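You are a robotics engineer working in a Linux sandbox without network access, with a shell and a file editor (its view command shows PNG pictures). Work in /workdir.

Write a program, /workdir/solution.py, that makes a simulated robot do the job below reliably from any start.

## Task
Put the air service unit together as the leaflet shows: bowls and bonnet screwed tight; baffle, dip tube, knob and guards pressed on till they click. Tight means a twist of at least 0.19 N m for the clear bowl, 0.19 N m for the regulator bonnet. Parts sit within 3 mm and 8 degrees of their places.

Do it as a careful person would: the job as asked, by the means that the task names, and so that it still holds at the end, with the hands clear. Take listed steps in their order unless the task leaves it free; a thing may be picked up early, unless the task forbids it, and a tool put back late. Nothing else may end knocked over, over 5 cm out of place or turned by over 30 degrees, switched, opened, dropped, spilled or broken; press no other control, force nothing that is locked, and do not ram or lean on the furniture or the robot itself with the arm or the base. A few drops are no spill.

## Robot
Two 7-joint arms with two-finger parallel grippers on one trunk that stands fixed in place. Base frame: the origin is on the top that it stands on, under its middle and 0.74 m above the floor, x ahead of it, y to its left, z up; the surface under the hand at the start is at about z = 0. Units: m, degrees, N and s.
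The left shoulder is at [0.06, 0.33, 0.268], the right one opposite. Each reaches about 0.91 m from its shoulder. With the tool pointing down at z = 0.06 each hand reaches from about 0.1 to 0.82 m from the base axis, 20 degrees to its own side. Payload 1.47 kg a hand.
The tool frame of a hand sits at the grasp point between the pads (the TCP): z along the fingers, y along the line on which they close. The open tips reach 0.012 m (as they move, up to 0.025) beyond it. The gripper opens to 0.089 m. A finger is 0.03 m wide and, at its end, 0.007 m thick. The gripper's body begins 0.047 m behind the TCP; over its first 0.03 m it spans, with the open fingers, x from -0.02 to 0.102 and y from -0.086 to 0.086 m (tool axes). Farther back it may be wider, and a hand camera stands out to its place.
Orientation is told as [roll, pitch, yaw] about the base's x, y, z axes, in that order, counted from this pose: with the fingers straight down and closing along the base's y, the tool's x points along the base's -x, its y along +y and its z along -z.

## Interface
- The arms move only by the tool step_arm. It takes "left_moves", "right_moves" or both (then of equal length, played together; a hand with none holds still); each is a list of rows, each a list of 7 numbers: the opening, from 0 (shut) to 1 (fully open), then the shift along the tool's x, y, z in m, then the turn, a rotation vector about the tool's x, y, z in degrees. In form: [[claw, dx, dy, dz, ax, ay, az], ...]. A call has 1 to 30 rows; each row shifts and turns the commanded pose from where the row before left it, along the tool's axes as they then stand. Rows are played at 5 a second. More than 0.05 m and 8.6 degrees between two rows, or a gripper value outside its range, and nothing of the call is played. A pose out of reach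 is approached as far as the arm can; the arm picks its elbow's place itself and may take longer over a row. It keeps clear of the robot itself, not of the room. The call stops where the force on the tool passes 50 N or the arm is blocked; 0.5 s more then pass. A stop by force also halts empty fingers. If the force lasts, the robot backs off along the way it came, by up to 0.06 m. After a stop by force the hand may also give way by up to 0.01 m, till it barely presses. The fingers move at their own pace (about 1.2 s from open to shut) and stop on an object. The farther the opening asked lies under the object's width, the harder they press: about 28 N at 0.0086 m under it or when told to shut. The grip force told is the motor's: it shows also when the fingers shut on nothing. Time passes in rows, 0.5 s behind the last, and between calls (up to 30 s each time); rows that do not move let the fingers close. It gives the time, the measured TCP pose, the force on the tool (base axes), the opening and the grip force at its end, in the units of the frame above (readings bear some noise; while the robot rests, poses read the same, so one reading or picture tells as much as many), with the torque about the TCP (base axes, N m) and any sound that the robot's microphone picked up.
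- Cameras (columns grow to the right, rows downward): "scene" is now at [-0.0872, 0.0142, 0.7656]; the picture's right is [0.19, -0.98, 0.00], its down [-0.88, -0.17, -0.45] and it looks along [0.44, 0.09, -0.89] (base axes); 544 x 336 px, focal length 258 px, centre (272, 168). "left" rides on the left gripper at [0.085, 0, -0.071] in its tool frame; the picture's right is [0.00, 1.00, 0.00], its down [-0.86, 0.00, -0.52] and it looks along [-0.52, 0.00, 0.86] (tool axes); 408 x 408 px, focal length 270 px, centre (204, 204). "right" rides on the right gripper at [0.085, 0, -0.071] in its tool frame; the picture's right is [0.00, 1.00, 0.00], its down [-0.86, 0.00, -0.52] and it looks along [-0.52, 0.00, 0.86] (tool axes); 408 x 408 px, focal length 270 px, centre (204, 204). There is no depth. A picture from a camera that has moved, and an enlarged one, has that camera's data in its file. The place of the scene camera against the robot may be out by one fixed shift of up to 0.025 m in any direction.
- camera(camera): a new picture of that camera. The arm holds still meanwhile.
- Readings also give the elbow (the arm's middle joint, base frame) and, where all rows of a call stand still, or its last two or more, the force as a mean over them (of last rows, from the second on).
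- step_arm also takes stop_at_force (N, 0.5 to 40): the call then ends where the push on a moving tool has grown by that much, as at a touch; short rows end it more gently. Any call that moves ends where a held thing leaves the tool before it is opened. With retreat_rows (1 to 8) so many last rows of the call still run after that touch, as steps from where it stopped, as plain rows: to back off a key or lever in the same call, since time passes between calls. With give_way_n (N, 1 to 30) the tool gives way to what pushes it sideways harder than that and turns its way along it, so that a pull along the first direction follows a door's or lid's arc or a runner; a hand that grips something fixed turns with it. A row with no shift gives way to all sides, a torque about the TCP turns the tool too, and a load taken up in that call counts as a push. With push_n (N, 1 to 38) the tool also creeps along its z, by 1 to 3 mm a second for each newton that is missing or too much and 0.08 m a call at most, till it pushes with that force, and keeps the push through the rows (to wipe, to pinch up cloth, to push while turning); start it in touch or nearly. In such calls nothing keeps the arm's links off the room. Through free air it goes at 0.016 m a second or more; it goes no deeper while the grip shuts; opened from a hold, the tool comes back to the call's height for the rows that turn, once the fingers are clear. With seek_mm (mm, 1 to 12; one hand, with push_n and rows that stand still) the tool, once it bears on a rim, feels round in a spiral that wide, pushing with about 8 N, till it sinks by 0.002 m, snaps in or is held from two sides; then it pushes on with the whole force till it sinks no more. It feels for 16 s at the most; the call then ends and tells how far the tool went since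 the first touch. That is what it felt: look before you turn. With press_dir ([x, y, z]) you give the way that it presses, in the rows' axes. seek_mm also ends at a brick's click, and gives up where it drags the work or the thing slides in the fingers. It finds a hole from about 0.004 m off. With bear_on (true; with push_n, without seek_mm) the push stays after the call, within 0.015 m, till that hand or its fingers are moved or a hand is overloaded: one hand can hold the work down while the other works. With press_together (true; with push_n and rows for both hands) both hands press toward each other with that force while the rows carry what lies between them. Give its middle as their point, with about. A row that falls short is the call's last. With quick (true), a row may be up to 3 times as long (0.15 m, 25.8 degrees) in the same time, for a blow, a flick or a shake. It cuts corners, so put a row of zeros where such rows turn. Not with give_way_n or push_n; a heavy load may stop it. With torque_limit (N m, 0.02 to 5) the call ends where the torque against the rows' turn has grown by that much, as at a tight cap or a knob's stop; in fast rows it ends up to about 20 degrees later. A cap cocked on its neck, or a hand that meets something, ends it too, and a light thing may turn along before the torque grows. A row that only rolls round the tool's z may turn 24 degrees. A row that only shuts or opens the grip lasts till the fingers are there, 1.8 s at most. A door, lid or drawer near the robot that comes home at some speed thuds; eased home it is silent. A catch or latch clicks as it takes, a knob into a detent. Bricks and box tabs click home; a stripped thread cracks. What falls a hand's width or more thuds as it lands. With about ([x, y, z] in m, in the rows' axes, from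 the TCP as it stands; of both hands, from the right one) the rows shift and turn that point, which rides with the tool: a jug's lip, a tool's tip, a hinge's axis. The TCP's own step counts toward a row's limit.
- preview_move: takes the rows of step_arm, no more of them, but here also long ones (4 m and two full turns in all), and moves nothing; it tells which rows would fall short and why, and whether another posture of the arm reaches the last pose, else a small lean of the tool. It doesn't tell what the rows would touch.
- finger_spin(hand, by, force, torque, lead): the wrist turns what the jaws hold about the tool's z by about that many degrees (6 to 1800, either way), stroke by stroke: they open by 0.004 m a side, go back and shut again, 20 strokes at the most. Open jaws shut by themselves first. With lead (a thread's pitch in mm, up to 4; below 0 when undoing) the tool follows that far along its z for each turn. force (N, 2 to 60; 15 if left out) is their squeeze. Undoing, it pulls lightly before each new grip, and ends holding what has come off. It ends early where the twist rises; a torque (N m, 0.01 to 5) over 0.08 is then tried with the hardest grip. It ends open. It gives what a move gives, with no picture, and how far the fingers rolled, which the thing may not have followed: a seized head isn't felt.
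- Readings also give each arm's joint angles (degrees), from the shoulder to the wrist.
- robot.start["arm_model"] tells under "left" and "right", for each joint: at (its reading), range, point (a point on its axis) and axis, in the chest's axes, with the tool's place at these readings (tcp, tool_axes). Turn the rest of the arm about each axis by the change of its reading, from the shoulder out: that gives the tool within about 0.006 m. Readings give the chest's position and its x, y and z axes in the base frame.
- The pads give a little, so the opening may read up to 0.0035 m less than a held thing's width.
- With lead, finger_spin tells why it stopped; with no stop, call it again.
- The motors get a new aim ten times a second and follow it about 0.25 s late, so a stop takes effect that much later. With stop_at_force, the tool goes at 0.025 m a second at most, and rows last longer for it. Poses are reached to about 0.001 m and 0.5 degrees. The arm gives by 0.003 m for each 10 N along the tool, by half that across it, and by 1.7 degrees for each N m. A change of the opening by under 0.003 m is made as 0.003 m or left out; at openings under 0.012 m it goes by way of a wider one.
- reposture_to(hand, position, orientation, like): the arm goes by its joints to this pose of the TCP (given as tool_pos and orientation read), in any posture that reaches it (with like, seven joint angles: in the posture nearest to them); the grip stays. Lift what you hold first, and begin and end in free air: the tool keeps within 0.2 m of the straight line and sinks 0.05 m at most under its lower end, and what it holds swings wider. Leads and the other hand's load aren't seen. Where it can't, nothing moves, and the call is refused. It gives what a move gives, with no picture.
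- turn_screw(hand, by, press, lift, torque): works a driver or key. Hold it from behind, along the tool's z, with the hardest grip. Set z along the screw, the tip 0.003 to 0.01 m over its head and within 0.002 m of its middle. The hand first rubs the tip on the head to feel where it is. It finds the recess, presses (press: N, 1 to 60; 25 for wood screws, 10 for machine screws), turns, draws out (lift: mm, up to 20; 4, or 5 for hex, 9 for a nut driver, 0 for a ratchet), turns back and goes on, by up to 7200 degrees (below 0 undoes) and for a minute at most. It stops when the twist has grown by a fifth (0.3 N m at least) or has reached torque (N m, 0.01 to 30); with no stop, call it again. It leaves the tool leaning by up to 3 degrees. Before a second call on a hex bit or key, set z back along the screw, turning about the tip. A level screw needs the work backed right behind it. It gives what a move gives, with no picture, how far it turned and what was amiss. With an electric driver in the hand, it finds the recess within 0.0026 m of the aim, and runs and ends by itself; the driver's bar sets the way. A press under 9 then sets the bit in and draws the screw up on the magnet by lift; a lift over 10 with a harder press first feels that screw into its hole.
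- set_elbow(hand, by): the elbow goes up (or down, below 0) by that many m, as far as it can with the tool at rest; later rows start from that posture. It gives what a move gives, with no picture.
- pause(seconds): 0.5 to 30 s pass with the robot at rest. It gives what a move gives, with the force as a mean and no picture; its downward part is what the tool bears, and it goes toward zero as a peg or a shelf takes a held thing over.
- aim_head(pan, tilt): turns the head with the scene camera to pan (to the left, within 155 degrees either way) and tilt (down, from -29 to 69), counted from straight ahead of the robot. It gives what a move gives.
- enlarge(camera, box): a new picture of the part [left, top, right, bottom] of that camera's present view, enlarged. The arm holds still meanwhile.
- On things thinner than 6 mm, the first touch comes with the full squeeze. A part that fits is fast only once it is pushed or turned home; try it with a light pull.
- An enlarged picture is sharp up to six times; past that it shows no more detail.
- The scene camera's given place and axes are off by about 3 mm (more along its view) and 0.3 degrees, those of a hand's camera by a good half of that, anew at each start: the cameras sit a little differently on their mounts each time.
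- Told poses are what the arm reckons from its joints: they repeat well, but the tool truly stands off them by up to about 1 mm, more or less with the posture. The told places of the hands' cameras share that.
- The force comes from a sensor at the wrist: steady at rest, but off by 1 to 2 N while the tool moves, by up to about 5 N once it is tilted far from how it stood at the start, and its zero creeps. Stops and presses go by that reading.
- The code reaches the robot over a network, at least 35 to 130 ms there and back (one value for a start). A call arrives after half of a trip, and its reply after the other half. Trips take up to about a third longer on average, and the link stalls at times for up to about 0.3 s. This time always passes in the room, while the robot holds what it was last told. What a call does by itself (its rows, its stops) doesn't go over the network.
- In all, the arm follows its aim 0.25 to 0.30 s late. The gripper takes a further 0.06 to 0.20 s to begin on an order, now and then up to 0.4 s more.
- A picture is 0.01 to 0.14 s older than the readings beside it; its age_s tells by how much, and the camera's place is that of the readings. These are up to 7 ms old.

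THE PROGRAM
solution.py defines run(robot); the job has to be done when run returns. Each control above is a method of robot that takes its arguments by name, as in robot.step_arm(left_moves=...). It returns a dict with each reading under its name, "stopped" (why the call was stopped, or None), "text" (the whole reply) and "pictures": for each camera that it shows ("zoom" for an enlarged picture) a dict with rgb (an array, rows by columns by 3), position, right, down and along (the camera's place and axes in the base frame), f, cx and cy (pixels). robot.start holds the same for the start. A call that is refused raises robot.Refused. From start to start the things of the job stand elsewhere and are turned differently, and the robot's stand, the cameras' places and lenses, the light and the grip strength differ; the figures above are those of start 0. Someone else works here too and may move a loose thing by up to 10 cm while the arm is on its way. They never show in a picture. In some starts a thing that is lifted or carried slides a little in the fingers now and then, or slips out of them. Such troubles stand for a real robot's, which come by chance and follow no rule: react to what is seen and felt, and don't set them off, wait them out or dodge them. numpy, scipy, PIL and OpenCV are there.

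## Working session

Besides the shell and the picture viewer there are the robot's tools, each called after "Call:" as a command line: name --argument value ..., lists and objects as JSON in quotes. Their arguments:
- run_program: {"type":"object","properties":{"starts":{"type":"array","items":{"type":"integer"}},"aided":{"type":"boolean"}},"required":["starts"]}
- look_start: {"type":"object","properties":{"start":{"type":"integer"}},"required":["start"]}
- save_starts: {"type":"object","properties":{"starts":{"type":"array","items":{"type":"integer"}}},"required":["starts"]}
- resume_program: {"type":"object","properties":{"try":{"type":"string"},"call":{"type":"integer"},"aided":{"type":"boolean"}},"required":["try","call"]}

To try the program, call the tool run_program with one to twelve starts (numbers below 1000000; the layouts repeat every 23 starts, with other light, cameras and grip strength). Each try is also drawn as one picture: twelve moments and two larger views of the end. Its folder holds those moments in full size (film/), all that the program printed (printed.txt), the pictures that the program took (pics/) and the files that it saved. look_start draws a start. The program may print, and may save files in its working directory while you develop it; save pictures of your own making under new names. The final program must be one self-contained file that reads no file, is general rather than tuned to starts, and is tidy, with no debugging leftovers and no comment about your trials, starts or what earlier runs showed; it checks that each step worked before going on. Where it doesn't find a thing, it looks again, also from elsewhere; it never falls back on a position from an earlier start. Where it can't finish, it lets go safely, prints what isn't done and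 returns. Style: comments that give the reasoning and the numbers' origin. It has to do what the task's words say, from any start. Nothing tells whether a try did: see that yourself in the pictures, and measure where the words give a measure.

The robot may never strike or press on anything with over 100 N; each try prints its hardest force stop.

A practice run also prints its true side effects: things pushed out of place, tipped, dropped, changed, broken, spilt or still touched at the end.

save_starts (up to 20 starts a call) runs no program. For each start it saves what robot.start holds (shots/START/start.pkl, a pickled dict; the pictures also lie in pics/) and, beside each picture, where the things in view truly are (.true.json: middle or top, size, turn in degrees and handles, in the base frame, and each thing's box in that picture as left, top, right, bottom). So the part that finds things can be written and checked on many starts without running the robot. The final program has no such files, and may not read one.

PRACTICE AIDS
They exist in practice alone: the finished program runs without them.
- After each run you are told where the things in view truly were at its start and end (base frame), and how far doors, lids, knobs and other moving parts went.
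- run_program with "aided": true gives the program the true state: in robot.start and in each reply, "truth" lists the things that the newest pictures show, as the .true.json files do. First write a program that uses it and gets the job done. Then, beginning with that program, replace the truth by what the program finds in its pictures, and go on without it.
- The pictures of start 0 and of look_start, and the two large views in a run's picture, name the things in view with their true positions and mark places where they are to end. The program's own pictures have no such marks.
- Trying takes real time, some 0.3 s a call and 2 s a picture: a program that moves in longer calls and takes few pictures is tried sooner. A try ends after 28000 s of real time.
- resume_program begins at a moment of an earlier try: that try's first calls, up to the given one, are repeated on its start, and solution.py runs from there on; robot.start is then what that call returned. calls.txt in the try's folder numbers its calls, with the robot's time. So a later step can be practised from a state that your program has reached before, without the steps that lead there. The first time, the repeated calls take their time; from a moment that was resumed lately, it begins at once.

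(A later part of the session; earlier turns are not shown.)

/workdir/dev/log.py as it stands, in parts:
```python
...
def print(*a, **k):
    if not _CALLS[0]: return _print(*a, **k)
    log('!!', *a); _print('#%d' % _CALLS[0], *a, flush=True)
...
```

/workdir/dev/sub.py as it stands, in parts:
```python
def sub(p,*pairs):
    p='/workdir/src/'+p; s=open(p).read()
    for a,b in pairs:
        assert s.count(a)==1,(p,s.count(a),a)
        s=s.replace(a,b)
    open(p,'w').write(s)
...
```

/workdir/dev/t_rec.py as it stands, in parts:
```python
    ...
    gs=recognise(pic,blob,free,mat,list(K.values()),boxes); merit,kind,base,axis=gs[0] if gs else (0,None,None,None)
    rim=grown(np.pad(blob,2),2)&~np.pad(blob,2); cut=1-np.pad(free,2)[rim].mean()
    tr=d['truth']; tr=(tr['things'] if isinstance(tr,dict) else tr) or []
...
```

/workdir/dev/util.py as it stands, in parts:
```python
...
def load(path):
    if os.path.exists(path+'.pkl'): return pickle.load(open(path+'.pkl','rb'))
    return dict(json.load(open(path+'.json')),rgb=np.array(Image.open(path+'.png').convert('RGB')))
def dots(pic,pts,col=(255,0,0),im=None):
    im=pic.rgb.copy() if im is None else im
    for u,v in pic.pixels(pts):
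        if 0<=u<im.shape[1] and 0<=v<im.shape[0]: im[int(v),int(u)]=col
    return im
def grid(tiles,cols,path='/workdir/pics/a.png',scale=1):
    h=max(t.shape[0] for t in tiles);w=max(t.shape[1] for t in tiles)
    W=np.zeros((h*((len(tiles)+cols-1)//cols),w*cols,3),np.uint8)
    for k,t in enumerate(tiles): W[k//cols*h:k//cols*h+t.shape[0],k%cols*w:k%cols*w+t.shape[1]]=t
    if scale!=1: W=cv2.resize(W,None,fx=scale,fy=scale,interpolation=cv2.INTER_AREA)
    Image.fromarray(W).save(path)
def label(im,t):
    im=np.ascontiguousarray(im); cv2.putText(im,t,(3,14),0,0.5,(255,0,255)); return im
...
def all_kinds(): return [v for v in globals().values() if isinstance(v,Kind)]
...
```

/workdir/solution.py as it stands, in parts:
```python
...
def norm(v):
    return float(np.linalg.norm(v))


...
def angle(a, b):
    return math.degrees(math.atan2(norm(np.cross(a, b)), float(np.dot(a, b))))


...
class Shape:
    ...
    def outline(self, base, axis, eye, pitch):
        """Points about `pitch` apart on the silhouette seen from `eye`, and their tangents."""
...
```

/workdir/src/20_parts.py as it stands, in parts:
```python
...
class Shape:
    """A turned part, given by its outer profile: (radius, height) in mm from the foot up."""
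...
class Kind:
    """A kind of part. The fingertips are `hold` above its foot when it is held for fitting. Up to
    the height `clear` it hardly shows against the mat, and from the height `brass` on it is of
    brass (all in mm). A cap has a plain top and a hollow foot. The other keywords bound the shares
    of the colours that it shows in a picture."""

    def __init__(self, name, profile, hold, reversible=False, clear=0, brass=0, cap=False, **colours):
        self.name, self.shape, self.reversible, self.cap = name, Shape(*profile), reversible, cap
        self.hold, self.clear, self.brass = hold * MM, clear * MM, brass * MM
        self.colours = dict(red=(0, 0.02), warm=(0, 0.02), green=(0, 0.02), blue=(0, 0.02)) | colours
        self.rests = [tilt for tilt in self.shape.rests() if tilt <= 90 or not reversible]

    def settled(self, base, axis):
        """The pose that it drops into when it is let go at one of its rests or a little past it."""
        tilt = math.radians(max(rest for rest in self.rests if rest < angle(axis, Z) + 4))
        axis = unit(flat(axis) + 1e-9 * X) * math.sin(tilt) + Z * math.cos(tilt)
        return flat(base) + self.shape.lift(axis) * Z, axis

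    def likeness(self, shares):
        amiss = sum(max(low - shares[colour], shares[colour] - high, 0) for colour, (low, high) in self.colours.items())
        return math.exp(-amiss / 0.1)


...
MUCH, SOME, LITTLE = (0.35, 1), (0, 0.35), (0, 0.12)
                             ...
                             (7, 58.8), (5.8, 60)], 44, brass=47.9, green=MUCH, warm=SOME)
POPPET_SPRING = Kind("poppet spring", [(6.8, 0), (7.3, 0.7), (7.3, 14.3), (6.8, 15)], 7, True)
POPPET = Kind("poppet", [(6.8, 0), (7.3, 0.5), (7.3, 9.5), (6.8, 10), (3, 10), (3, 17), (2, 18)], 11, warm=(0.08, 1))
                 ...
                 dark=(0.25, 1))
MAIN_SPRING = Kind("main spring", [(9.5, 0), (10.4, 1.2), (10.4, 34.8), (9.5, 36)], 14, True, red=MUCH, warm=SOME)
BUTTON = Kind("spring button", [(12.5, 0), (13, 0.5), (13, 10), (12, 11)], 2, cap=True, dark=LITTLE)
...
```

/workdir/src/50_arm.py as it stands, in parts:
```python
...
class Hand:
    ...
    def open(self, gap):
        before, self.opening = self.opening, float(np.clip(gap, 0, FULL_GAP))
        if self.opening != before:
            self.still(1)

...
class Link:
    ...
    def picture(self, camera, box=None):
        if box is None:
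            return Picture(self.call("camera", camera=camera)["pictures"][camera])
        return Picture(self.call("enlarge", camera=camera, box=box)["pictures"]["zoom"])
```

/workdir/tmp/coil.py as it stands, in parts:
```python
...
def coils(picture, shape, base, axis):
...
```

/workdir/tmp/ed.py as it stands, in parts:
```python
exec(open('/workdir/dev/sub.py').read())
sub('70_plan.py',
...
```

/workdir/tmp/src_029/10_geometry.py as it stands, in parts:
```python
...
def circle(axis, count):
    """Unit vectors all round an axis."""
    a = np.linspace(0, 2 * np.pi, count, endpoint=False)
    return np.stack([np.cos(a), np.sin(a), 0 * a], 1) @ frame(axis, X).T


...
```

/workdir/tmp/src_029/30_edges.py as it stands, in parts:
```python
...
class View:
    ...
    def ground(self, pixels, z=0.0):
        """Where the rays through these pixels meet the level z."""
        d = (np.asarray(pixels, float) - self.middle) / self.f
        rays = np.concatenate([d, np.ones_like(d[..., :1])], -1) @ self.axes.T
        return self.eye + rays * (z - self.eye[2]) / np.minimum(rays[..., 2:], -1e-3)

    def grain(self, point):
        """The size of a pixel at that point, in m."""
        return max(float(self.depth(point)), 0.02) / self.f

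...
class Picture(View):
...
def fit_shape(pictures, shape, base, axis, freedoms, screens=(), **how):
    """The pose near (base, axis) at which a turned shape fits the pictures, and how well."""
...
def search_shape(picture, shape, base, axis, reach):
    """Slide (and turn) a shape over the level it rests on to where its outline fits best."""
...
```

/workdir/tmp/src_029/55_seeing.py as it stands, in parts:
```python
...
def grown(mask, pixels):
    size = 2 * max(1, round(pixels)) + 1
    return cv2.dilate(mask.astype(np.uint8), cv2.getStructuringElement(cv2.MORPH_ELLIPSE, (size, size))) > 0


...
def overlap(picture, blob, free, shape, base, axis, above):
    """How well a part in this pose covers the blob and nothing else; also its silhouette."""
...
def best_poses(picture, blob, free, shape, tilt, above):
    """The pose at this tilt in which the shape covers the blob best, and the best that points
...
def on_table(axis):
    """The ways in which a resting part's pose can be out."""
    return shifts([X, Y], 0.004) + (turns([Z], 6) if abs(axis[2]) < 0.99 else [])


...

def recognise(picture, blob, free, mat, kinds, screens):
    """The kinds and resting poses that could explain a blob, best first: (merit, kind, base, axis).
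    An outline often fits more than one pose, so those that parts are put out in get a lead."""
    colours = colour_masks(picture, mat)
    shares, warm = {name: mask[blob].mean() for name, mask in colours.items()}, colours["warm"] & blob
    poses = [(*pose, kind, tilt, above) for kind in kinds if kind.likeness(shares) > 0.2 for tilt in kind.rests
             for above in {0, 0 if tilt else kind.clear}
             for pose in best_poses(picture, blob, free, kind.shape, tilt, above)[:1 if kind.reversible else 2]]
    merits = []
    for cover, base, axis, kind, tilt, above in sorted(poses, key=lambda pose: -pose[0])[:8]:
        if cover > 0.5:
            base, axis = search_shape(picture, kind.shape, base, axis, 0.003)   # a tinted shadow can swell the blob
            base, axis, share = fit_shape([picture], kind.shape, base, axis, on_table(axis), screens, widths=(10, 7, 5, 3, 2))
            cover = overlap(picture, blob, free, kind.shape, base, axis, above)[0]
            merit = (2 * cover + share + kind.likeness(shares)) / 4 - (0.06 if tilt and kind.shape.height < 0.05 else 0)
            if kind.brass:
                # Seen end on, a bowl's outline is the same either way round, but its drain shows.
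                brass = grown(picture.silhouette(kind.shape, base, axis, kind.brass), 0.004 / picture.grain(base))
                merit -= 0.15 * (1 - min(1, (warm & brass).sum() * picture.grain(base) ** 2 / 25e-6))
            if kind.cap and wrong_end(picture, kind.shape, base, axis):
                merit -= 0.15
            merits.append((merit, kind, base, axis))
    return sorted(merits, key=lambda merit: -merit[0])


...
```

```bash
cd /workdir && cat > tmp/coil2.py <<'E'
exec(open('/workdir/tmp/coil.py').read().split('for f in sys.argv')[0])
for f in sys.argv[1:]:
    d=pickle.load(open('/workdir/runs/%s.pkl'%f,'rb')); pic=Picture(d['told']); h,w=d['told']['rgb'].shape[:2]
    blob,free,mat=(np.unpackbits(d[k])[:h*w].reshape(h,w)>0 for k in ('blob','free','mat'))
    t=[t for t in (d['truth']['things'] if isinstance(d['truth'],dict) else d['truth']) if 'poppet spring' in t['name']][0]
    k=POPPET_SPRING; g=pic.grain(np.array(t['centre']))
    closed=~grown(~grown(blob,0.003/g),0.003/g)
    out=[]
    for tilt in (0,90):
        c,b,a=best_poses(pic,closed,free,k.shape,tilt,0)[0]
        b,a=search_shape(pic,k.shape,b,a,0.003)
        b,a,share=fit_shape([pic],k.shape,b,a,on_table(a),[],widths=(10,7,5,3,2))
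        out.append('| %d: c0 %.2f cover %.2f share %.2f coil %.2f off %s'%(tilt,c,overlap(pic,closed,free,k.shape,b,a,0)[0],share,coils(pic,k.shape,b,a),((b+a*0.0075-t['centre'])*1000).round(1)[:2])+(' dyaw %.0f'%((math.degrees(math.atan2(a[1],a[0]))-t['yaw'])%180-90) if tilt else ''))
    print(f[4:],t['tilt'],*out)
E
python3 tmp/coil2.py 030_start2/b267 030_start2/b272 030_start2/b284 030_start2/b289 030_start2/b309 030_start6/b270 030_start6/b274 030_start6/b285 030_start6/b289 030_start6/b297 030_start6/b301 030_start2/b072 030_start2/b246 030_start6/b071 030_start6/b250; grep -n -A14 "plan poppet spring" runs/030_start2/log.txt | cut -c1-230 | tail -50
```

```text
start2/b267 90 | 0: c0 0.82 cover 0.77 share 0.69 coil 0.81 off [-1.6 -0. ] | 90: c0 0.79 cover 0.83 share 0.70 coil 0.87 off [-0.4  0.4] dyaw 1
start2/b272 90 | 0: c0 0.83 cover 0.81 share 0.45 coil 0.77 off [ 1.6 -0.6] | 90: c0 0.92 cover 0.92 share 0.60 coil 0.90 off [ 1.2 -0.7] dyaw 0
start2/b284 90 | 0: c0 0.81 cover 0.75 share 0.64 coil 0.80 off [-1.4 -0.7] | 90: c0 0.79 cover 0.83 share 0.79 coil 0.88 off [ 0.  -0.3] dyaw 0
start2/b289 90 | 0: c0 0.92 cover 0.81 share 0.49 coil 0.84 off [ 2.1 -1.9] | 90: c0 0.91 cover 0.93 share 0.67 coil 0.92 off [ 0.6 -1.2] dyaw 1
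start2/b309 180 | 0: c0 0.96 cover 0.91 share 0.53 coil 0.95 off [ 0.8 -0.3] | 90: c0 0.88 cover 0.79 share 0.40 coil 0.67 off [1.1 0.9] dyaw -55
start6/b270 90 | 0: c0 0.82 cover 0.62 share 0.76 coil 0.70 off [ 2.6 -0.2] | 90: c0 0.77 cover 0.80 share 0.63 coil 0.89 off [0.3 1.4] dyaw 3
start6/b274 90 | 0: c0 0.80 cover 0.72 share 0.52 coil 0.80 off [ 1.8 -0.2] | 90: c0 0.83 cover 0.84 share 0.63 coil 0.88 off [-0.   0.8] dyaw -0
start6/b285 90 | 0: c0 0.86 cover 0.63 share 0.74 coil 0.64 off [ 1.2 -2. ] | 90: c0 0.76 cover 0.76 share 0.72 coil 0.90 off [ 0.6 -0.3] dyaw 8
start6/b289 90 | 0: c0 0.81 cover 0.72 share 0.49 coil 0.75 off [ 1.7 -2.5] | 90: c0 0.82 cover 0.83 share 0.67 coil 0.91 off [ 0.6 -0.6] dyaw 2
start6/b297 90 | 0: c0 0.76 cover 0.58 share 0.88 coil 0.66 off [2.1 2.9] | 90: c0 0.77 cover 0.79 share 0.65 coil 0.89 off [0.  0.2] dyaw 1
start6/b301 90 | 0: c0 0.73 cover 0.66 share 0.54 coil 0.82 off [1.3 1.2] | 90: c0 0.83 cover 0.81 share 0.49 coil 0.85 off [ 0.1 -0.1] dyaw -8
start2/b072 0 | 0: c0 0.91 cover 0.79 share 0.94 coil 0.94 off [ 0.6 -1.4] | 90: c0 0.84 cover 0.77 share 0.80 coil 0.60 off [ 0.5 -1.6] dyaw 46
start2/b246 0 | 0: c0 0.95 cover 0.93 share 0.68 coil 0.96 off [ 1.  -1.9] | 90: c0 0.87 cover 0.79 share 0.44 coil 0.64 off [ 0.3 -2.6] dyaw -13
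start6/b071 0 | 0: c0 0.92 cover 0.94 share 0.89 coil 0.96 off [0.5 1. ] | 90: c0 0.80 cover 0.68 share 0.66 coil 0.49 off [-0.1 -1.3] dyaw 35
start6/b250 0 | 0: c0 0.94 cover 0.94 share 0.90 coil 0.95 off [ 0.3 -0. ] | 90: c0 0.85 cover 0.81 share 0.61 coil 0.59 off [1.4 0. ] dyaw -43
83:#267 plan poppet spring left 0.1238 0 None [0.0, 0.0, 32.67] 14.6000 28.6000 [0.0, 0.0, 0.09] None [64.57, 38.56, 0.0, 79.93, -0.0, 61.52, 64.55] [-62.72, -9.12, 50.0, 84.27, 7.11, 101.54, -11.63]
84-#272 second look [0.3341, -0.2459, 0.0075] 0.0105 0.0000 0.7900 poppet spring [0.3426, -0.2506, 0.0073] [-0.8509, 0.5253, 0.0]
85-#273 measure poppet spring [3.67, 0.56, 0.0] 0.0000 0.4093 [337.73, -245.3, 0.0]
86-#275 measure poppet spring [-0.952, 0.4425, 0.0] 0.0000 0.4319 [336.78, -244.86, 0.0]
87-#277 gripped poppet spring 19.2000 14.6000 28.2 [0.2212, -0.0437, -0.3737] [-0.1, 0.1, 0.1]
88-#279 !! poppet spring the fingers did not close on the poppet spring as they should
89-#284 identify [0.3348, -0.2441, 0.01] 0.0096 0.0000 0.7666 poppet spring [0.3415, -0.248, 0.0073] [-0.8708, 0.4916, 0.0]
90:#284 plan poppet spring left 3.1360 0 62 [-18.5, 0.0, 21.67] 14.6000 28.6000 [0.0, 0.0, 0.09] None [63.87, 40.6, 0.0, 77.15, -0.0, 62.26, 34.4] [-62.72, -9.12, 50.0, 84.27, 7.11, 101.54, -11.63]
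91-#289 second look [0.335, -0.2443, 0.0073] 0.0105 0.0000 0.8184 poppet spring [0.3422, -0.2488, 0.0073] [-0.8733, 0.4872, 0.0]
92-#290 measure poppet spring [0.4621, -0.9386, 0.0] 0.4225 0.7105 [328.95, -241.53, 7.3]
93-#292 measure poppet spring [-0.2394, 0.08, 0.0] 0.7451 0.6840 [328.71, -241.45, 7.3]
94-#294 gripped poppet spring 14.4000 14.6000 20.6 [1.53, 0.14, 0.33] [0.9, 0.6, 1.5]
95-#297 in hand poppet spring 2728 0.9292 0.8146 0.1206 14.4000 TRUE [-1.3, -0.9, 0.0] tilt 90/90
96-#301 in hand poppet spring 2728 0.9980 0.8719 0.0000 14.4000 TRUE [-1.1, -1.3, -0.3] tilt 152/28
97-#303    ~ step_arm 388.6000 [0.3256, -0.2441, 0.0315] F [-0.1, -0.1, 0.9] gap 0.0144 row 10 (left hand): FORCE []
98-#303 put down poppet spring [-1.06, -0.22, 0.51] [-0.1, -0.1, 0.9] TRUE [-0.2, -1.0, 0.3] tilt 152/28
99:#305 plan poppet spring left 0.1913 0 None [0.0, 0.0, 32.67] 14.6000 28.6000 [0.0, 0.0, 0.09] None [64.68, 39.24, 0.0, 78.8, -0.0, 61.96, 154.66] [-62.72, -9.12, 50.0, 84.27, 7.11, 101.54, -11.63]
100-#309 second look [0.3343, -0.249, 0.0075] 0.0105 0.0000 0.8647 poppet spring [0.3309, -0.2453, 0.0] [0.0, 0.0, 1.0]
101-#310 measure poppet spring [-3.44, 3.73, 0.0] 0.0000 0.7876 [330.87, -245.3, 0.0]
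102-#312 measure poppet spring [-0.545, -0.6146, 0.0] 0.0000 0.7264 [330.32, -245.91, 0.0]
103-#314 gripped poppet spring 14.4000 14.6000 23.2 [-0.0209, -0.2894, -0.1737] [-0.1, 0.4, 0.1]
104-#317 in hand poppet spring 2644 0.9467 0.8014 -0.1171 14.4000 TRUE [0.6, -0.5, -0.1] tilt 180/0
105-#317 !! FETCHED poppet spring TRUE [0.6, -0.5, -0.1] tilt 180/0
106-#320 in hand poppet spring 2644 0.9420 0.8002 -0.1171 14.4000 TRUE [0.6, -1.0, -0.3] tilt 180/0
107-#322    ~ step_arm 415.5000 [0.3386, -0.2517, 0.0324] F [0.0, 0.6, 0.5] gap 0.0144 row 11 (left hand): FORCE []
108-#322 put down poppet spring [0.1436, -0.7772, -0.1011] [0.0, 0.6, 0.5] TRUE [0.4, 0.4, -0.6] tilt 180/0
109-#326 !! LAY no pick swirl ring 0 84
110-#326 plan swirl ring left 2.2417 -30 -30 [14.75, 0.0, 27.34] 34.0000 48.0000 [0.0, 0.0, 0.09] None [57.88, -31.59, 0.0, 163.78, -1.09, 77.79, -1.62] [-62.72, -9.12, 50.0, 84.27, 7.11, 101.54, -11.63]
111-#330 second look [0.1374, 0.2149, 0.005] 0.0177 0.0000 0.8658 swirl ring [0.137, 0.2121, 0.0] [0.0, 0.0, 1.0]
112-#331 measure swirl ring [-0.43, -2.78, 0.0] 0.0000 0.6022 [136.94, 212.08, 0.0]
113-#333 measure swirl ring [-0.0965, -0.0951, 0.0] 0.0000 0.6143 [136.84, 211.98, 0.0]
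```

```bash
cd /workdir && cp -r src tmp/src_030 && ./build.sh dev/log.py && sed -i 's/rim=grown(np.pad(blob,2),2)&~np.pad(blob,2); cut=1-np.pad(free,2)\[rim\].mean()/cut=1-free[grown(blob,2)\&~blob].mean()/' dev/t_rec.py && ls runs | wc -l && ls runs/030*/b*.pkl | wc -l && ls runs/029*/b*.pkl | wc -l && cat > tmp/p.py <<'E'
exec(open('/workdir/dev/sub.py').read())
sub('20_parts.py',
('''    brass (all in mm). A cap has a plain top and a hollow foot. The other keywords bound the shares
    of the colours that it shows in a picture."""

    def __init__(self, name, profile, hold, reversible=False, clear=0, brass=0, cap=False, **colours):
        self.name, self.shape, self.reversible, self.cap = name, Shape(*profile), reversible, cap
''','''    brass (all in mm). A cap has a plain top and a hollow foot. The other keywords bound the shares
    of the colours that it shows in a picture."""

    def __init__(self, name, profile, hold, reversible=False, clear=0, brass=0, cap=False, coiled=False, **colours):
        self.name, self.shape, self.reversible, self.cap, self.coiled = name, Shape(*profile), reversible, cap, coiled
'''),
('(6.8, 15)], 7, True)','(6.8, 15)], 7, True, coiled=True)'),
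('(9.5, 36)], 14, True, red=MUCH, warm=SOME)','(9.5, 36)], 14, True, coiled=True,\n                   red=MUCH, warm=SOME)'))
sub('55_seeing.py',
('''def recognise(picture''','''def coil_share(picture, shape, base, axis):
    """How much of the contrast on a spring's near side lies across the coils that it has in this
    pose: 0.85 or more in the true one, 0.5 by chance."""
    outward = circle(axis, 36)
    outward = outward[outward @ (picture.eye - base) > 0]
    points = base + np.linspace(0.1, 0.9, 30)[:, None, None] * shape.height * axis + 0.85 * shape.radius * outward
    at, normals = picture.normals(points.reshape(-1, 3), np.tile(np.cross(axis, outward), (30, 1)))
    (u, v), (nx, ny) = np.clip(at, 0, picture.size - 1).astype(int).T, normals.T
    xx, xy, yy = (slope[v, u] for slope in picture.slopes)
    return (xx * nx * nx + 2 * xy * nx * ny + yy * ny * ny).sum() / (xx + yy + 1e-6).sum()


def recognise(picture'''),
('''    poses = [(*pose, kind, tilt, above) for kind in kinds if kind.likeness(shares) > 0.2 for tilt in kind.rests
             for above in {0, 0 if tilt else kind.clear}
             for pose in best_poses(picture, blob, free, kind.shape, tilt, above)[:1 if kind.reversible else 2]]
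''','''    between_coils = 0.003 / picture.grain(picture.ground(np.argwhere(blob).mean(0)[::-1]))
    filled = {False: blob, True: ~grown(~grown(blob, between_coils), between_coils)}
    poses = [(*pose, kind, tilt, above) for kind in kinds if kind.likeness(shares) > 0.2 for tilt in kind.rests
             for above in {0, 0 if tilt else kind.clear}
             for pose in best_poses(picture, filled[kind.coiled], free, kind.shape, tilt, above)[:1 if kind.reversible else 2]]
'''),
('''            cover = overlap(picture, blob, free, kind.shape, base, axis, above)[0]
            merit = (2 * cover + share + kind.likeness(shares)) / 4 - (0.06 if tilt and kind.shape.height < 0.05 else 0)
''','''            cover = overlap(picture, filled[kind.coiled], free, kind.shape, base, axis, above)[0]
            merit = (2 * cover + share + kind.likeness(shares)) / 4
            if kind.coiled:
                merit -= 2 * max(0, 0.85 - coil_share(picture, kind.shape, base, axis))
            elif tilt and kind.shape.height < 0.05:
                merit -= 0.06
'''))
E
(time python3 dev/t_rec.py '030_start[268]' > tmp/before.txt) 2>&1 | grep real; python3 tmp/p.py && ./build.sh dev/log.py && (python3 dev/t_rec.py '030_start[268]' > tmp/after.txt); cat tmp/before.txt; echo; cat tmp/after.txt
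```

```text
2280 solution.py
77
348
455
real	0m30.029s
2299 solution.py
/030_start2/b267 poppet spring 0.78 cut 0.00 ACCEPT WRONG poppet spring 1mm tilt 90
/030_start6/b141 baffle 0.87 cut 0.00 ACCEPT WRONG filter baffle 6mm tilt 180
/030_start6/b270 poppet spring 0.76 cut 0.00 ACCEPT WRONG poppet spring 3mm tilt 90
/030_start6/b274 poppet spring 0.71 cut 0.00 reject ok
/030_start6/b285 poppet spring 0.73 cut 0.00 ACCEPT WRONG poppet spring 2mm tilt 90
/030_start6/b289 poppet spring 0.71 cut 0.00 reject ok
/030_start6/b297 poppet spring 0.75 cut 0.00 ACCEPT WRONG poppet spring 3mm tilt 90
/030_start6/b301 poppet spring 0.65 cut 0.00 reject WRONG poppet spring 2mm tilt 90
/030_start8/b135 diaphragm 0.82 cut 0.00 ACCEPT WRONG regulator diaphragm 12mm tilt 130
/030_start8/b175 diaphragm 0.84 cut 0.00 ACCEPT WRONG regulator diaphragm 12mm tilt 130
/030_start8/b210 diaphragm 0.84 cut 0.00 ACCEPT WRONG regulator diaphragm 13mm tilt 130
/030_start8/b216 diaphragm 0.80 cut 0.00 ACCEPT WRONG regulator diaphragm 12mm tilt 130
/030_start8/b245 diaphragm 0.84 cut 0.00 ACCEPT WRONG regulator diaphragm 12mm tilt 130
/030_start8/b264 diaphragm 0.85 cut 0.00 ACCEPT WRONG regulator diaphragm 11mm tilt 130
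95 [(np.float64(0.75), 'diaphragm'), (np.float64(0.76), 'baffle'), (np.float64(0.76), 'diaphragm'), (np.float64(0.77), 'diaphragm'), (np.float64(0.77), 'poppet spring'), (np.float64(0.78), 'diaphragm'), (np.float64(0.78), 'diaphragm'), (np.float64(0.79), 'poppet spring'), (np.float64(0.8), 'diaphragm'), (np.float64(0.8), 'diaphragm'), (np.float64(0.8), 'diaphragm'), (np.float64(0.8), 'diaphragm')]

/030_start6/b141 baffle 0.87 cut 0.00 ACCEPT WRONG filter baffle 6mm tilt 180
/030_start8/b135 diaphragm 0.82 cut 0.00 ACCEPT WRONG regulator diaphragm 12mm tilt 130
/030_start8/b175 diaphragm 0.84 cut 0.00 ACCEPT WRONG regulator diaphragm 12mm tilt 130
/030_start8/b210 diaphragm 0.84 cut 0.00 ACCEPT WRONG regulator diaphragm 13mm tilt 130
/030_start8/b216 diaphragm 0.80 cut 0.00 ACCEPT WRONG regulator diaphragm 12mm tilt 130
/030_start8/b245 diaphragm 0.84 cut 0.00 ACCEPT WRONG regulator diaphragm 12mm tilt 130
/030_start8/b264 diaphragm 0.85 cut 0.00 ACCEPT WRONG regulator diaphragm 11mm tilt 130
102 [(np.float64(0.75), 'diaphragm'), (np.float64(0.76), 'baffle'), (np.float64(0.76), 'diaphragm'), (np.float64(0.77), 'diaphragm'), (np.float64(0.77), 'poppet spring'), (np.float64(0.78), 'diaphragm'), (np.float64(0.78), 'diaphragm'), (np.float64(0.8), 'diaphragm'), (np.float64(0.8), 'diaphragm'), (np.float64(0.8), 'diaphragm'), (np.float64(0.8), 'diaphragm'), (np.float64(0.8), 'diaphragm')]
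```

```bash
cd /workdir && cat > tmp/cap2.py <<'E'
exec(open('/workdir/solution.py').read()); exec(open('/workdir/dev/util.py').read())
K={k.name:k for k in all_kinds()}; tiles=[]
for f in sys.argv[1:]:
    d=pickle.load(open('/workdir/runs/%s.pkl'%f,'rb')); pic=Picture(d['told']); h,w=d['told']['rgb'].shape[:2]
    blob,free,mat=(np.unpackbits(d[k])[:h*w].reshape(h,w)>0 for k in ('blob','free','mat'))
    gs=recognise(pic,blob,free,mat,list(K.values()),[])
    m,k,b,a=gs[0]; mid=b+a*k.shape.height/2
    tr=(d['truth']['things'] if isinstance(d['truth'],dict) else d['truth']) or []
    t=min(tr,key=lambda t:norm(np.array(t['centre'])-mid)) if tr else None
    print(f,[(round(float(m),2),k.name,round(angle(a,Z))) for m,k,b,a in gs[:4]],(mid*1000).round(1),a.round(2),t and (t['name'],t['centre'],t['tilt'],t['yaw']))
    im=dots(pic,k.shape.outline(b,a,pic.eye,0.0003)[0]); im[blob^grown(blob,1)]=(0,255,0); tiles.append(label(im,f[-12:]))
grid(tiles,4)
E
python3 tmp/cap2.py 030_start6/b141 030_start8/b135 030_start8/b175 030_start8/b210 030_start8/b216 030_start8/b245 030_start8/b264; grep -n "diaphragm" runs/030_start8/log.txt | cut -c1-200 | head -70
```

```text
030_start6/b141 [(0.87, 'baffle', 118), (0.86, 'baffle', 180), (0.83, 'baffle', 0), (0.64, 'diaphragm', 0)] [124.6 111.   11.5] [-0.88  0.02 -0.47] ('filter baffle', [0.131, 0.11, 0.009], 180, 125.0)
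030_start8/b135 [(0.82, 'diaphragm', 131), (0.81, 'diaphragm', 131), (0.68, 'diaphragm', 0), (0.67, 'baffle', 180)] [ 200.6 -120.4   10.5] [ 0.26  0.71 -0.66] ('regulator diaphragm', [0.196, -0.132, 0.011], 130, -74.0)
030_start8/b175 [(0.84, 'diaphragm', 131), (0.82, 'diaphragm', 131), (0.69, 'diaphragm', 0), (0.69, 'baffle', 180)] [ 195.9 -121.3   10.5] [ 0.    0.75 -0.66] ('regulator diaphragm', [0.195, -0.133, 0.011], 130, -83.0)
030_start8/b210 [(0.84, 'diaphragm', 131), (0.8, 'diaphragm', 131), (0.69, 'diaphragm', 0), (0.69, 'baffle', 0)] [ 196.  -121.3   10.5] [ 0.02  0.75 -0.66] ('regulator diaphragm', [0.195, -0.134, 0.011], 130, -83.0)
030_start8/b216 [(0.8, 'diaphragm', 131), (0.79, 'diaphragm', 131), (0.67, 'baffle', 0), (0.66, 'diaphragm', 0)] [ 196.8 -122.4   10.5] [ 0.14  0.74 -0.66] ('regulator diaphragm', [0.195, -0.134, 0.011], 130, -83.0)
030_start8/b245 [(0.84, 'diaphragm', 131), (0.81, 'diaphragm', 131), (0.69, 'baffle', 180), (0.68, 'baffle', 0)] [ 195.4 -122.5   10.5] [ 0.01  0.75 -0.66] ('regulator diaphragm', [0.194, -0.134, 0.011], 130, -83.0)
030_start8/b264 [(0.85, 'diaphragm', 131), (0.8, 'diaphragm', 131), (0.68, 'baffle', 0), (0.67, 'baffle', 180)] [ 194.9 -122.7   10.5] [ 0.03  0.75 -0.66] ('regulator diaphragm', [0.193, -0.134, 0.011], 130, -85.0)
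16:#78 identify [0.1127, -0.1317, 0.01] 0.0227 0.0000 0.9717 diaphragm [0.1074, -0.1284, 0.0] [0.0, 0.0, 1.0]
19:#91 LAY diaphragm 0 85 45 -40
20:#96 second look [0.1074, -0.1284, 0.0095] 0.0221 0.0740 0.9724 diaphragm [0.1073, -0.1294, 0.0] [0.0, 0.0, 1.0]
21:#97 measure diaphragm [-0.05, -1.03, 0.0] 0.0000 0.7822 [107.36, -129.43, 0.0]
22:#99 measure diaphragm [-0.2519, 0.4261, 0.0] 0.0000 0.7938 [107.11, -129.0, 0.0]
23:#101 gripped diaphragm 10.0000 14.0000 14.1 [0.0297, 0.1344, -0.0464] [1.0, -1.4, 1.0]
24:#104 in hand diaphragm 543 0.9836 0.4810 0.0000 10.4000 TRUE [-0.9, -0.3, -0.8] tilt 0/0
25:#108 in hand diaphragm 543 0.8445 0.5000 -0.1775 10.4000 TRUE [0.3, 0.1, -0.3] tilt 85/85
27:#110 put down diaphragm [-0.1315, 0.1055, -0.8102] [0.6, -0.5, 0.1] TRUE [0.4, 0.5, -0.3] tilt 86/85
28:#117 identify [0.1975, -0.1256, 0.01] 0.0184 0.0000 0.8431 diaphragm [0.1993, -0.1241, 0.0167] [-0.3479, -0.6697, -0.6561]
29:#117 !! LAID diaphragm 131 [130.0]
30:#117 LAY diaphragm 131 42 15 -27
31:#123 second look [0.196, -0.1304, 0.0105] 0.0221 0.0000 0.7721 diaphragm [0.1981, -0.1251, 0.0167] [-0.3986, -0.6409, -0.6561]
32:#124 measure diaphragm [-1.37, -1.12, 0.0] 3.8431 0.5697 [197.96, -125.18, 16.73]
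33:#126 measure diaphragm [0.1076, 0.1104, 0.0] 0.4240 0.5718 [198.07, -125.07, 16.73]
34:#128 gripped diaphragm 32.4000 40.0000 4.4 [1.27, 0.71, -0.33] [0.5, 0.2, 0.4]
35:#130 !! lay: the fingers did not close on the diaphragm as they should
36:#135 identify [0.1969, -0.1265, 0.01] 0.0190 0.0000 0.8157 diaphragm [0.1982, -0.1272, 0.0167] [0.2561, 0.7099, -0.6561]
37:#135 LAY diaphragm 131 42 0 42
38:#140 measure diaphragm [-0.0817, 0.5416, 0.0] 2.0065 0.2188 [198.11, -126.62, 16.73]
39:#140 not in place diaphragm [0.1982, -0.1272, 0.0167]
40:#141 identify [0.1973, -0.1277, 0.01] 0.0208 0.0000 0.8006 diaphragm [0.198, -0.1255, 0.0167] [-0.3741, -0.6555, -0.6561]
42:#143 LAY diaphragm 131 42 -15 27
43:#147 second look [0.1945, -0.1317, 0.0105] 0.0221 0.0000 0.8689 diaphragm [0.1992, -0.1249, 0.0167] [-0.2647, -0.7068, -0.6561]
44:#148 measure diaphragm [1.51, 0.13, 0.0] 8.1547 0.5898 [199.56, -125.34, 16.73]
45:#150 measure diaphragm [-0.7745, -0.1517, 0.0] 20.0839 0.6693 [198.79, -125.49, 16.73]
46:#152 gripped diaphragm 32.8000 40.0000 4.2 [-0.622, 0.7007, 0.251] [0.6, 0.6, 0.0]
47:#154 !! lay: the fingers did not close on the diaphragm as they should
48:#159 identify [0.1964, -0.1266, 0.01] 0.0182 0.0000 0.8172 diaphragm [0.198, -0.1247, 0.0167] [-0.3468, -0.6703, -0.6561]
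49:#159 LAY diaphragm 131 42 -15 27
50:#163 second look [0.1947, -0.131, 0.0105] 0.0221 0.0000 0.8760 diaphragm [0.1985, -0.124, 0.0167] [-0.502, -0.5635, -0.6561]
51:#164 measure diaphragm [0.5604, 0.6494, 0.0] 10.9222 0.7027 [198.57, -124.01, 16.73]
52:#166 measure diaphragm [0.25, -1.95, 0.0] 18.1266 0.7920 [198.82, -125.96, 16.73]
53:#168 gripped diaphragm 32.0000 40.0000 2.4 [0.5709, -0.6987, 0.651] [0.3, 0.4, 0.5]
54:#170 !! lay: the fingers did not close on the diaphragm as they should
55:#175 identify [0.1949, -0.1284, 0.01] 0.0185 0.0000 0.8398 diaphragm [0.1959, -0.1285, 0.0167] [0.0025, 0.7547, -0.6561]
56:#175 plan diaphragm left 4.3568 45 -38 [0.45, 0.0, 18.88] 40.0000 54.0000 [0.0, 0.0, 0.09] None [53.76, 9.26, 0.0, 153.93, -51.02, -32.71, 18.54] [5.8, -32.1, 0.1, 117.8, -0.2, 94.1, 6.0]
57:#181 second look [0.1959, -0.1213, 0.0105] 0.0221 0.0000 0.7964 diaphragm [0.1964, -0.1256, 0.0167] [-0.1798, -0.733, -0.6561]
58:#182 measure diaphragm [-1.39, -0.66, 0.0] 5.6194 0.6231 [194.53, -129.13, 16.73]
59:#184 measure diaphragm [0.8262, -0.4704, 0.0] 3.5146 0.7137 [195.35, -129.6, 16.73]
60:#186 gripped diaphragm 32.0000 40.0000 3.6 [-0.3645, 0.9466, 0.3377] [1.3, -1.1, 0.5]
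61:#188 !! diaphragm the fingers did not close on the diaphragm as they should
62:#193 identify [0.1951, -0.1284, 0.01] 0.0185 0.0000 0.8174 diaphragm [0.1959, -0.1254, 0.0167] [-0.0838, -0.75, -0.6561]
63:#193 plan diaphragm left 4.9282 -30 57 [-4.49, 0.0, 18.49] 40.0000 54.0000 [0.0, 0.0, 0.09] None [52.2, 38.36, 35.0, 87.33, -25.63, 91.84, -3.25] [5.8, -32.1, 0.1, 117.8, -0.2, 94.1, 6.0]
64:#198 second look [0.1952, -0.1326, 0.0105] 0.0221 0.0000 0.8033 diaphragm [0.1955, -0.1259, 0.0167] [-0.1404, -0.7415, -0.6561]
65:#199 measure diaphragm [-0.4377, -0.3001, 0.0] 3.2414 0.6859 [195.51, -125.74, 16.73]
66:#201 measure diaphragm [0.0607, -0.3104, 0.0] 0.0504 0.9171 [195.57, -126.05, 16.73]
67:#203 gripped diaphragm 32.4000 40.0000 6.0 [0.6739, 0.6552, 0.2953] [0.2, 0.5, 3.2]
68:#205 !! diaphragm the fingers did not close on the diaphragm as they should
69:#210 identify [0.195, -0.128, 0.01] 0.0179 0.0000 0.8400 diaphragm [0.1958, -0.1285, 0.0167] [0.0167, 0.7545, -0.6561]
70:#210 plan diaphragm left 5.4564 45 -38 [0.45, 0.0, 18.88] 40.0000 54.0000 [0.0, 0.0, 0.09] None [52.89, 9.71, 0.0, 153.1, -53.89, -32.93, 19.74] [5.8, -32.1, 0.1, 117.8, -0.2, 94.1, 6.0]
71:#216 second look [0.196, -0.1213, 0.0105] 0.0221 0.0000 0.8045 diaphragm [0.1955, -0.1295, 0.0167] [0.1371, 0.7422, -0.6561]
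72:#217 measure diaphragm [0.0402, -0.5848, 0.0] 5.9798 0.6174 [195.85, -129.06, 16.73]
73:#219 measure diaphragm [-0.46, -1.17, 0.0] 1.0519 0.5747 [195.39, -130.23, 16.73]
74:#221 gripped diaphragm 32.4000 40.0000 2.6 [0.1542, -0.1099, 0.1377] [0.9, -0.7, 0.9]
75:#223 !! diaphragm the fingers did not close on the diaphragm as they should
76:#228 identify [0.1947, -0.1285, 0.01] 0.0176 0.0000 0.8130 diaphragm [0.1955, -0.1261, 0.0167] [-0.0921, -0.7491, -0.6561]
77:#228 plan diaphragm left 2.1938 0 0 [-0.38, 0.0, 13.26] 40.0000 54.0000 [0.0, 0.0, 0.09] None [73.49, 9.4, 0.0, 124.52, 0.01, 46.09, -23.55] [5.8, -32.1, 0.1, 117.8, -0.2, 94.1, 6.0]
78:#233 second look [0.1946, -0.1332, 0.0105] 0.0221 0.0000 0.7850 diaphragm [0.1958, -0.1261, 0.0167] [-0.1485, -0.7399, -0.6561]
79:#234 measure diaphragm [0.4059, -0.1408, 0.0] 3.6911 0.5571 [195.86, -126.21, 16.73]
80:#236 measure diaphragm [-0.4377, 0.0325, 0.0] 1.0196 0.7627 [195.42, -126.17, 16.73]
81:#238 gripped diaphragm 32.8000 40.0000 5.1 [-0.1517, 0.3437, 0.7049] [0.2, 2.2, 2.4]
82:#240 !! diaphragm the fingers did not close on the diaphragm as they should
83:#245 identify [0.1945, -0.1292, 0.01] 0.0177 0.0000 0.8402 diaphragm [0.1952, -0.1297, 0.0167] [0.0137, 0.7546, -0.6561]
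84:#245 plan diaphragm right 2.3576 -15 -15 [-0.45, 0.0, 13.37] 40.0000 54.0000 [0.0, 0.0, 0.09] None [62.07, -24.64, 0.0, 158.24, -7.75, 60.09, -22.19] [-12.7, -30.8, -0.4, 117.1, -0.1, 93.7, -13.1]
85:#249 measure diaphragm [-6.0, 0.8, 0.0] 2.9552 0.1038 [189.23, -128.85, 16.73]
86:#249 not in place diaphragm [0.1952, -0.1297, 0.0167]
87:#250 identify [0.1949, -0.1326, 0.01] 0.0268 0.0000 0.8589 diaphragm [0.196, -0.1269, 0.0167] [-0.2506, -0.7119, -0.6561]
88:#250 !! diaphragm things are not where they seemed to be
89:#250 plan diaphragm right 2.1510 -15 -15 [0.35, 0.0, 13.17] 40.0000 54.0000 [0.0, 0.0, 0.09] None [58.89, -22.71, 0.0, 156.52, -3.44, 60.94, -9.64] [-12.7, -30.8, -0.4, 117.1, -0.1, 93.7, -13.1]
```

View /workdir/pics/a.png

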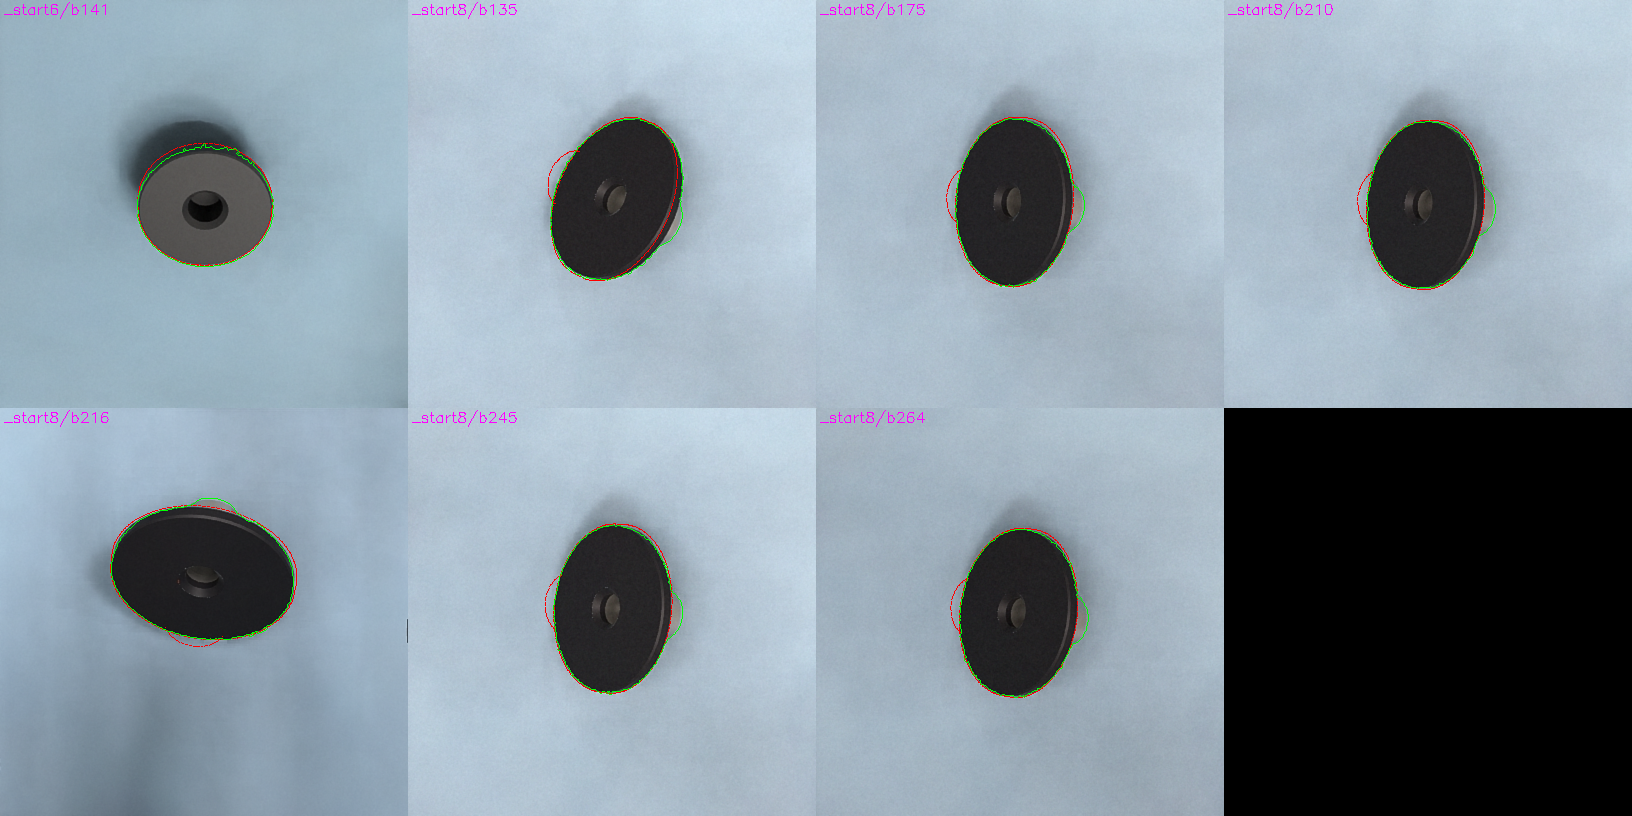

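```bash
cd /workdir && cat > tmp/cap3.py <<'E'
exec(open('/workdir/solution.py').read()); exec(open('/workdir/dev/util.py').read())
K={k.name:k for k in all_kinds()}; tiles=[]
_fs=fit_shape; SH={}
def fit_shape(*a,**k):
    r=_fs(*a,**k); SH[tuple(r[0])]=r[2]; return r
for f in sys.argv[1:]:
    d=pickle.load(open('/workdir/runs/%s.pkl'%f,'rb')); pic=Picture(d['told']); h,w=d['told']['rgb'].shape[:2]
    blob,free,mat=(np.unpackbits(d[k])[:h*w].reshape(h,w)>0 for k in ('blob','free','mat'))
    gs=recognise(pic,blob,free,mat,list(K.values()),[])
    for m,k,b,a in gs[:2]:
        t='%.2f c%.2f s%.2f %d'%(m,overlap(pic,blob,free,k.shape,b,a,0)[0],SH[tuple(b)],angle(a,Z))
        im=dots(pic,k.shape.outline(b,a,pic.eye,0.0003)[0],im=np.clip(255*(pic.rgb/255)**0.6,0,255).astype(np.uint8)); tiles.append(label(im[60:350,60:350],t))
grid(tiles,4,scale=1.4)
E
python3 tmp/cap3.py 030_start6/b141 030_start8/b175 030_start8/b216 030_start8/b181 030_start8/b198 030_start8/b233
```

```text
(no output)
```

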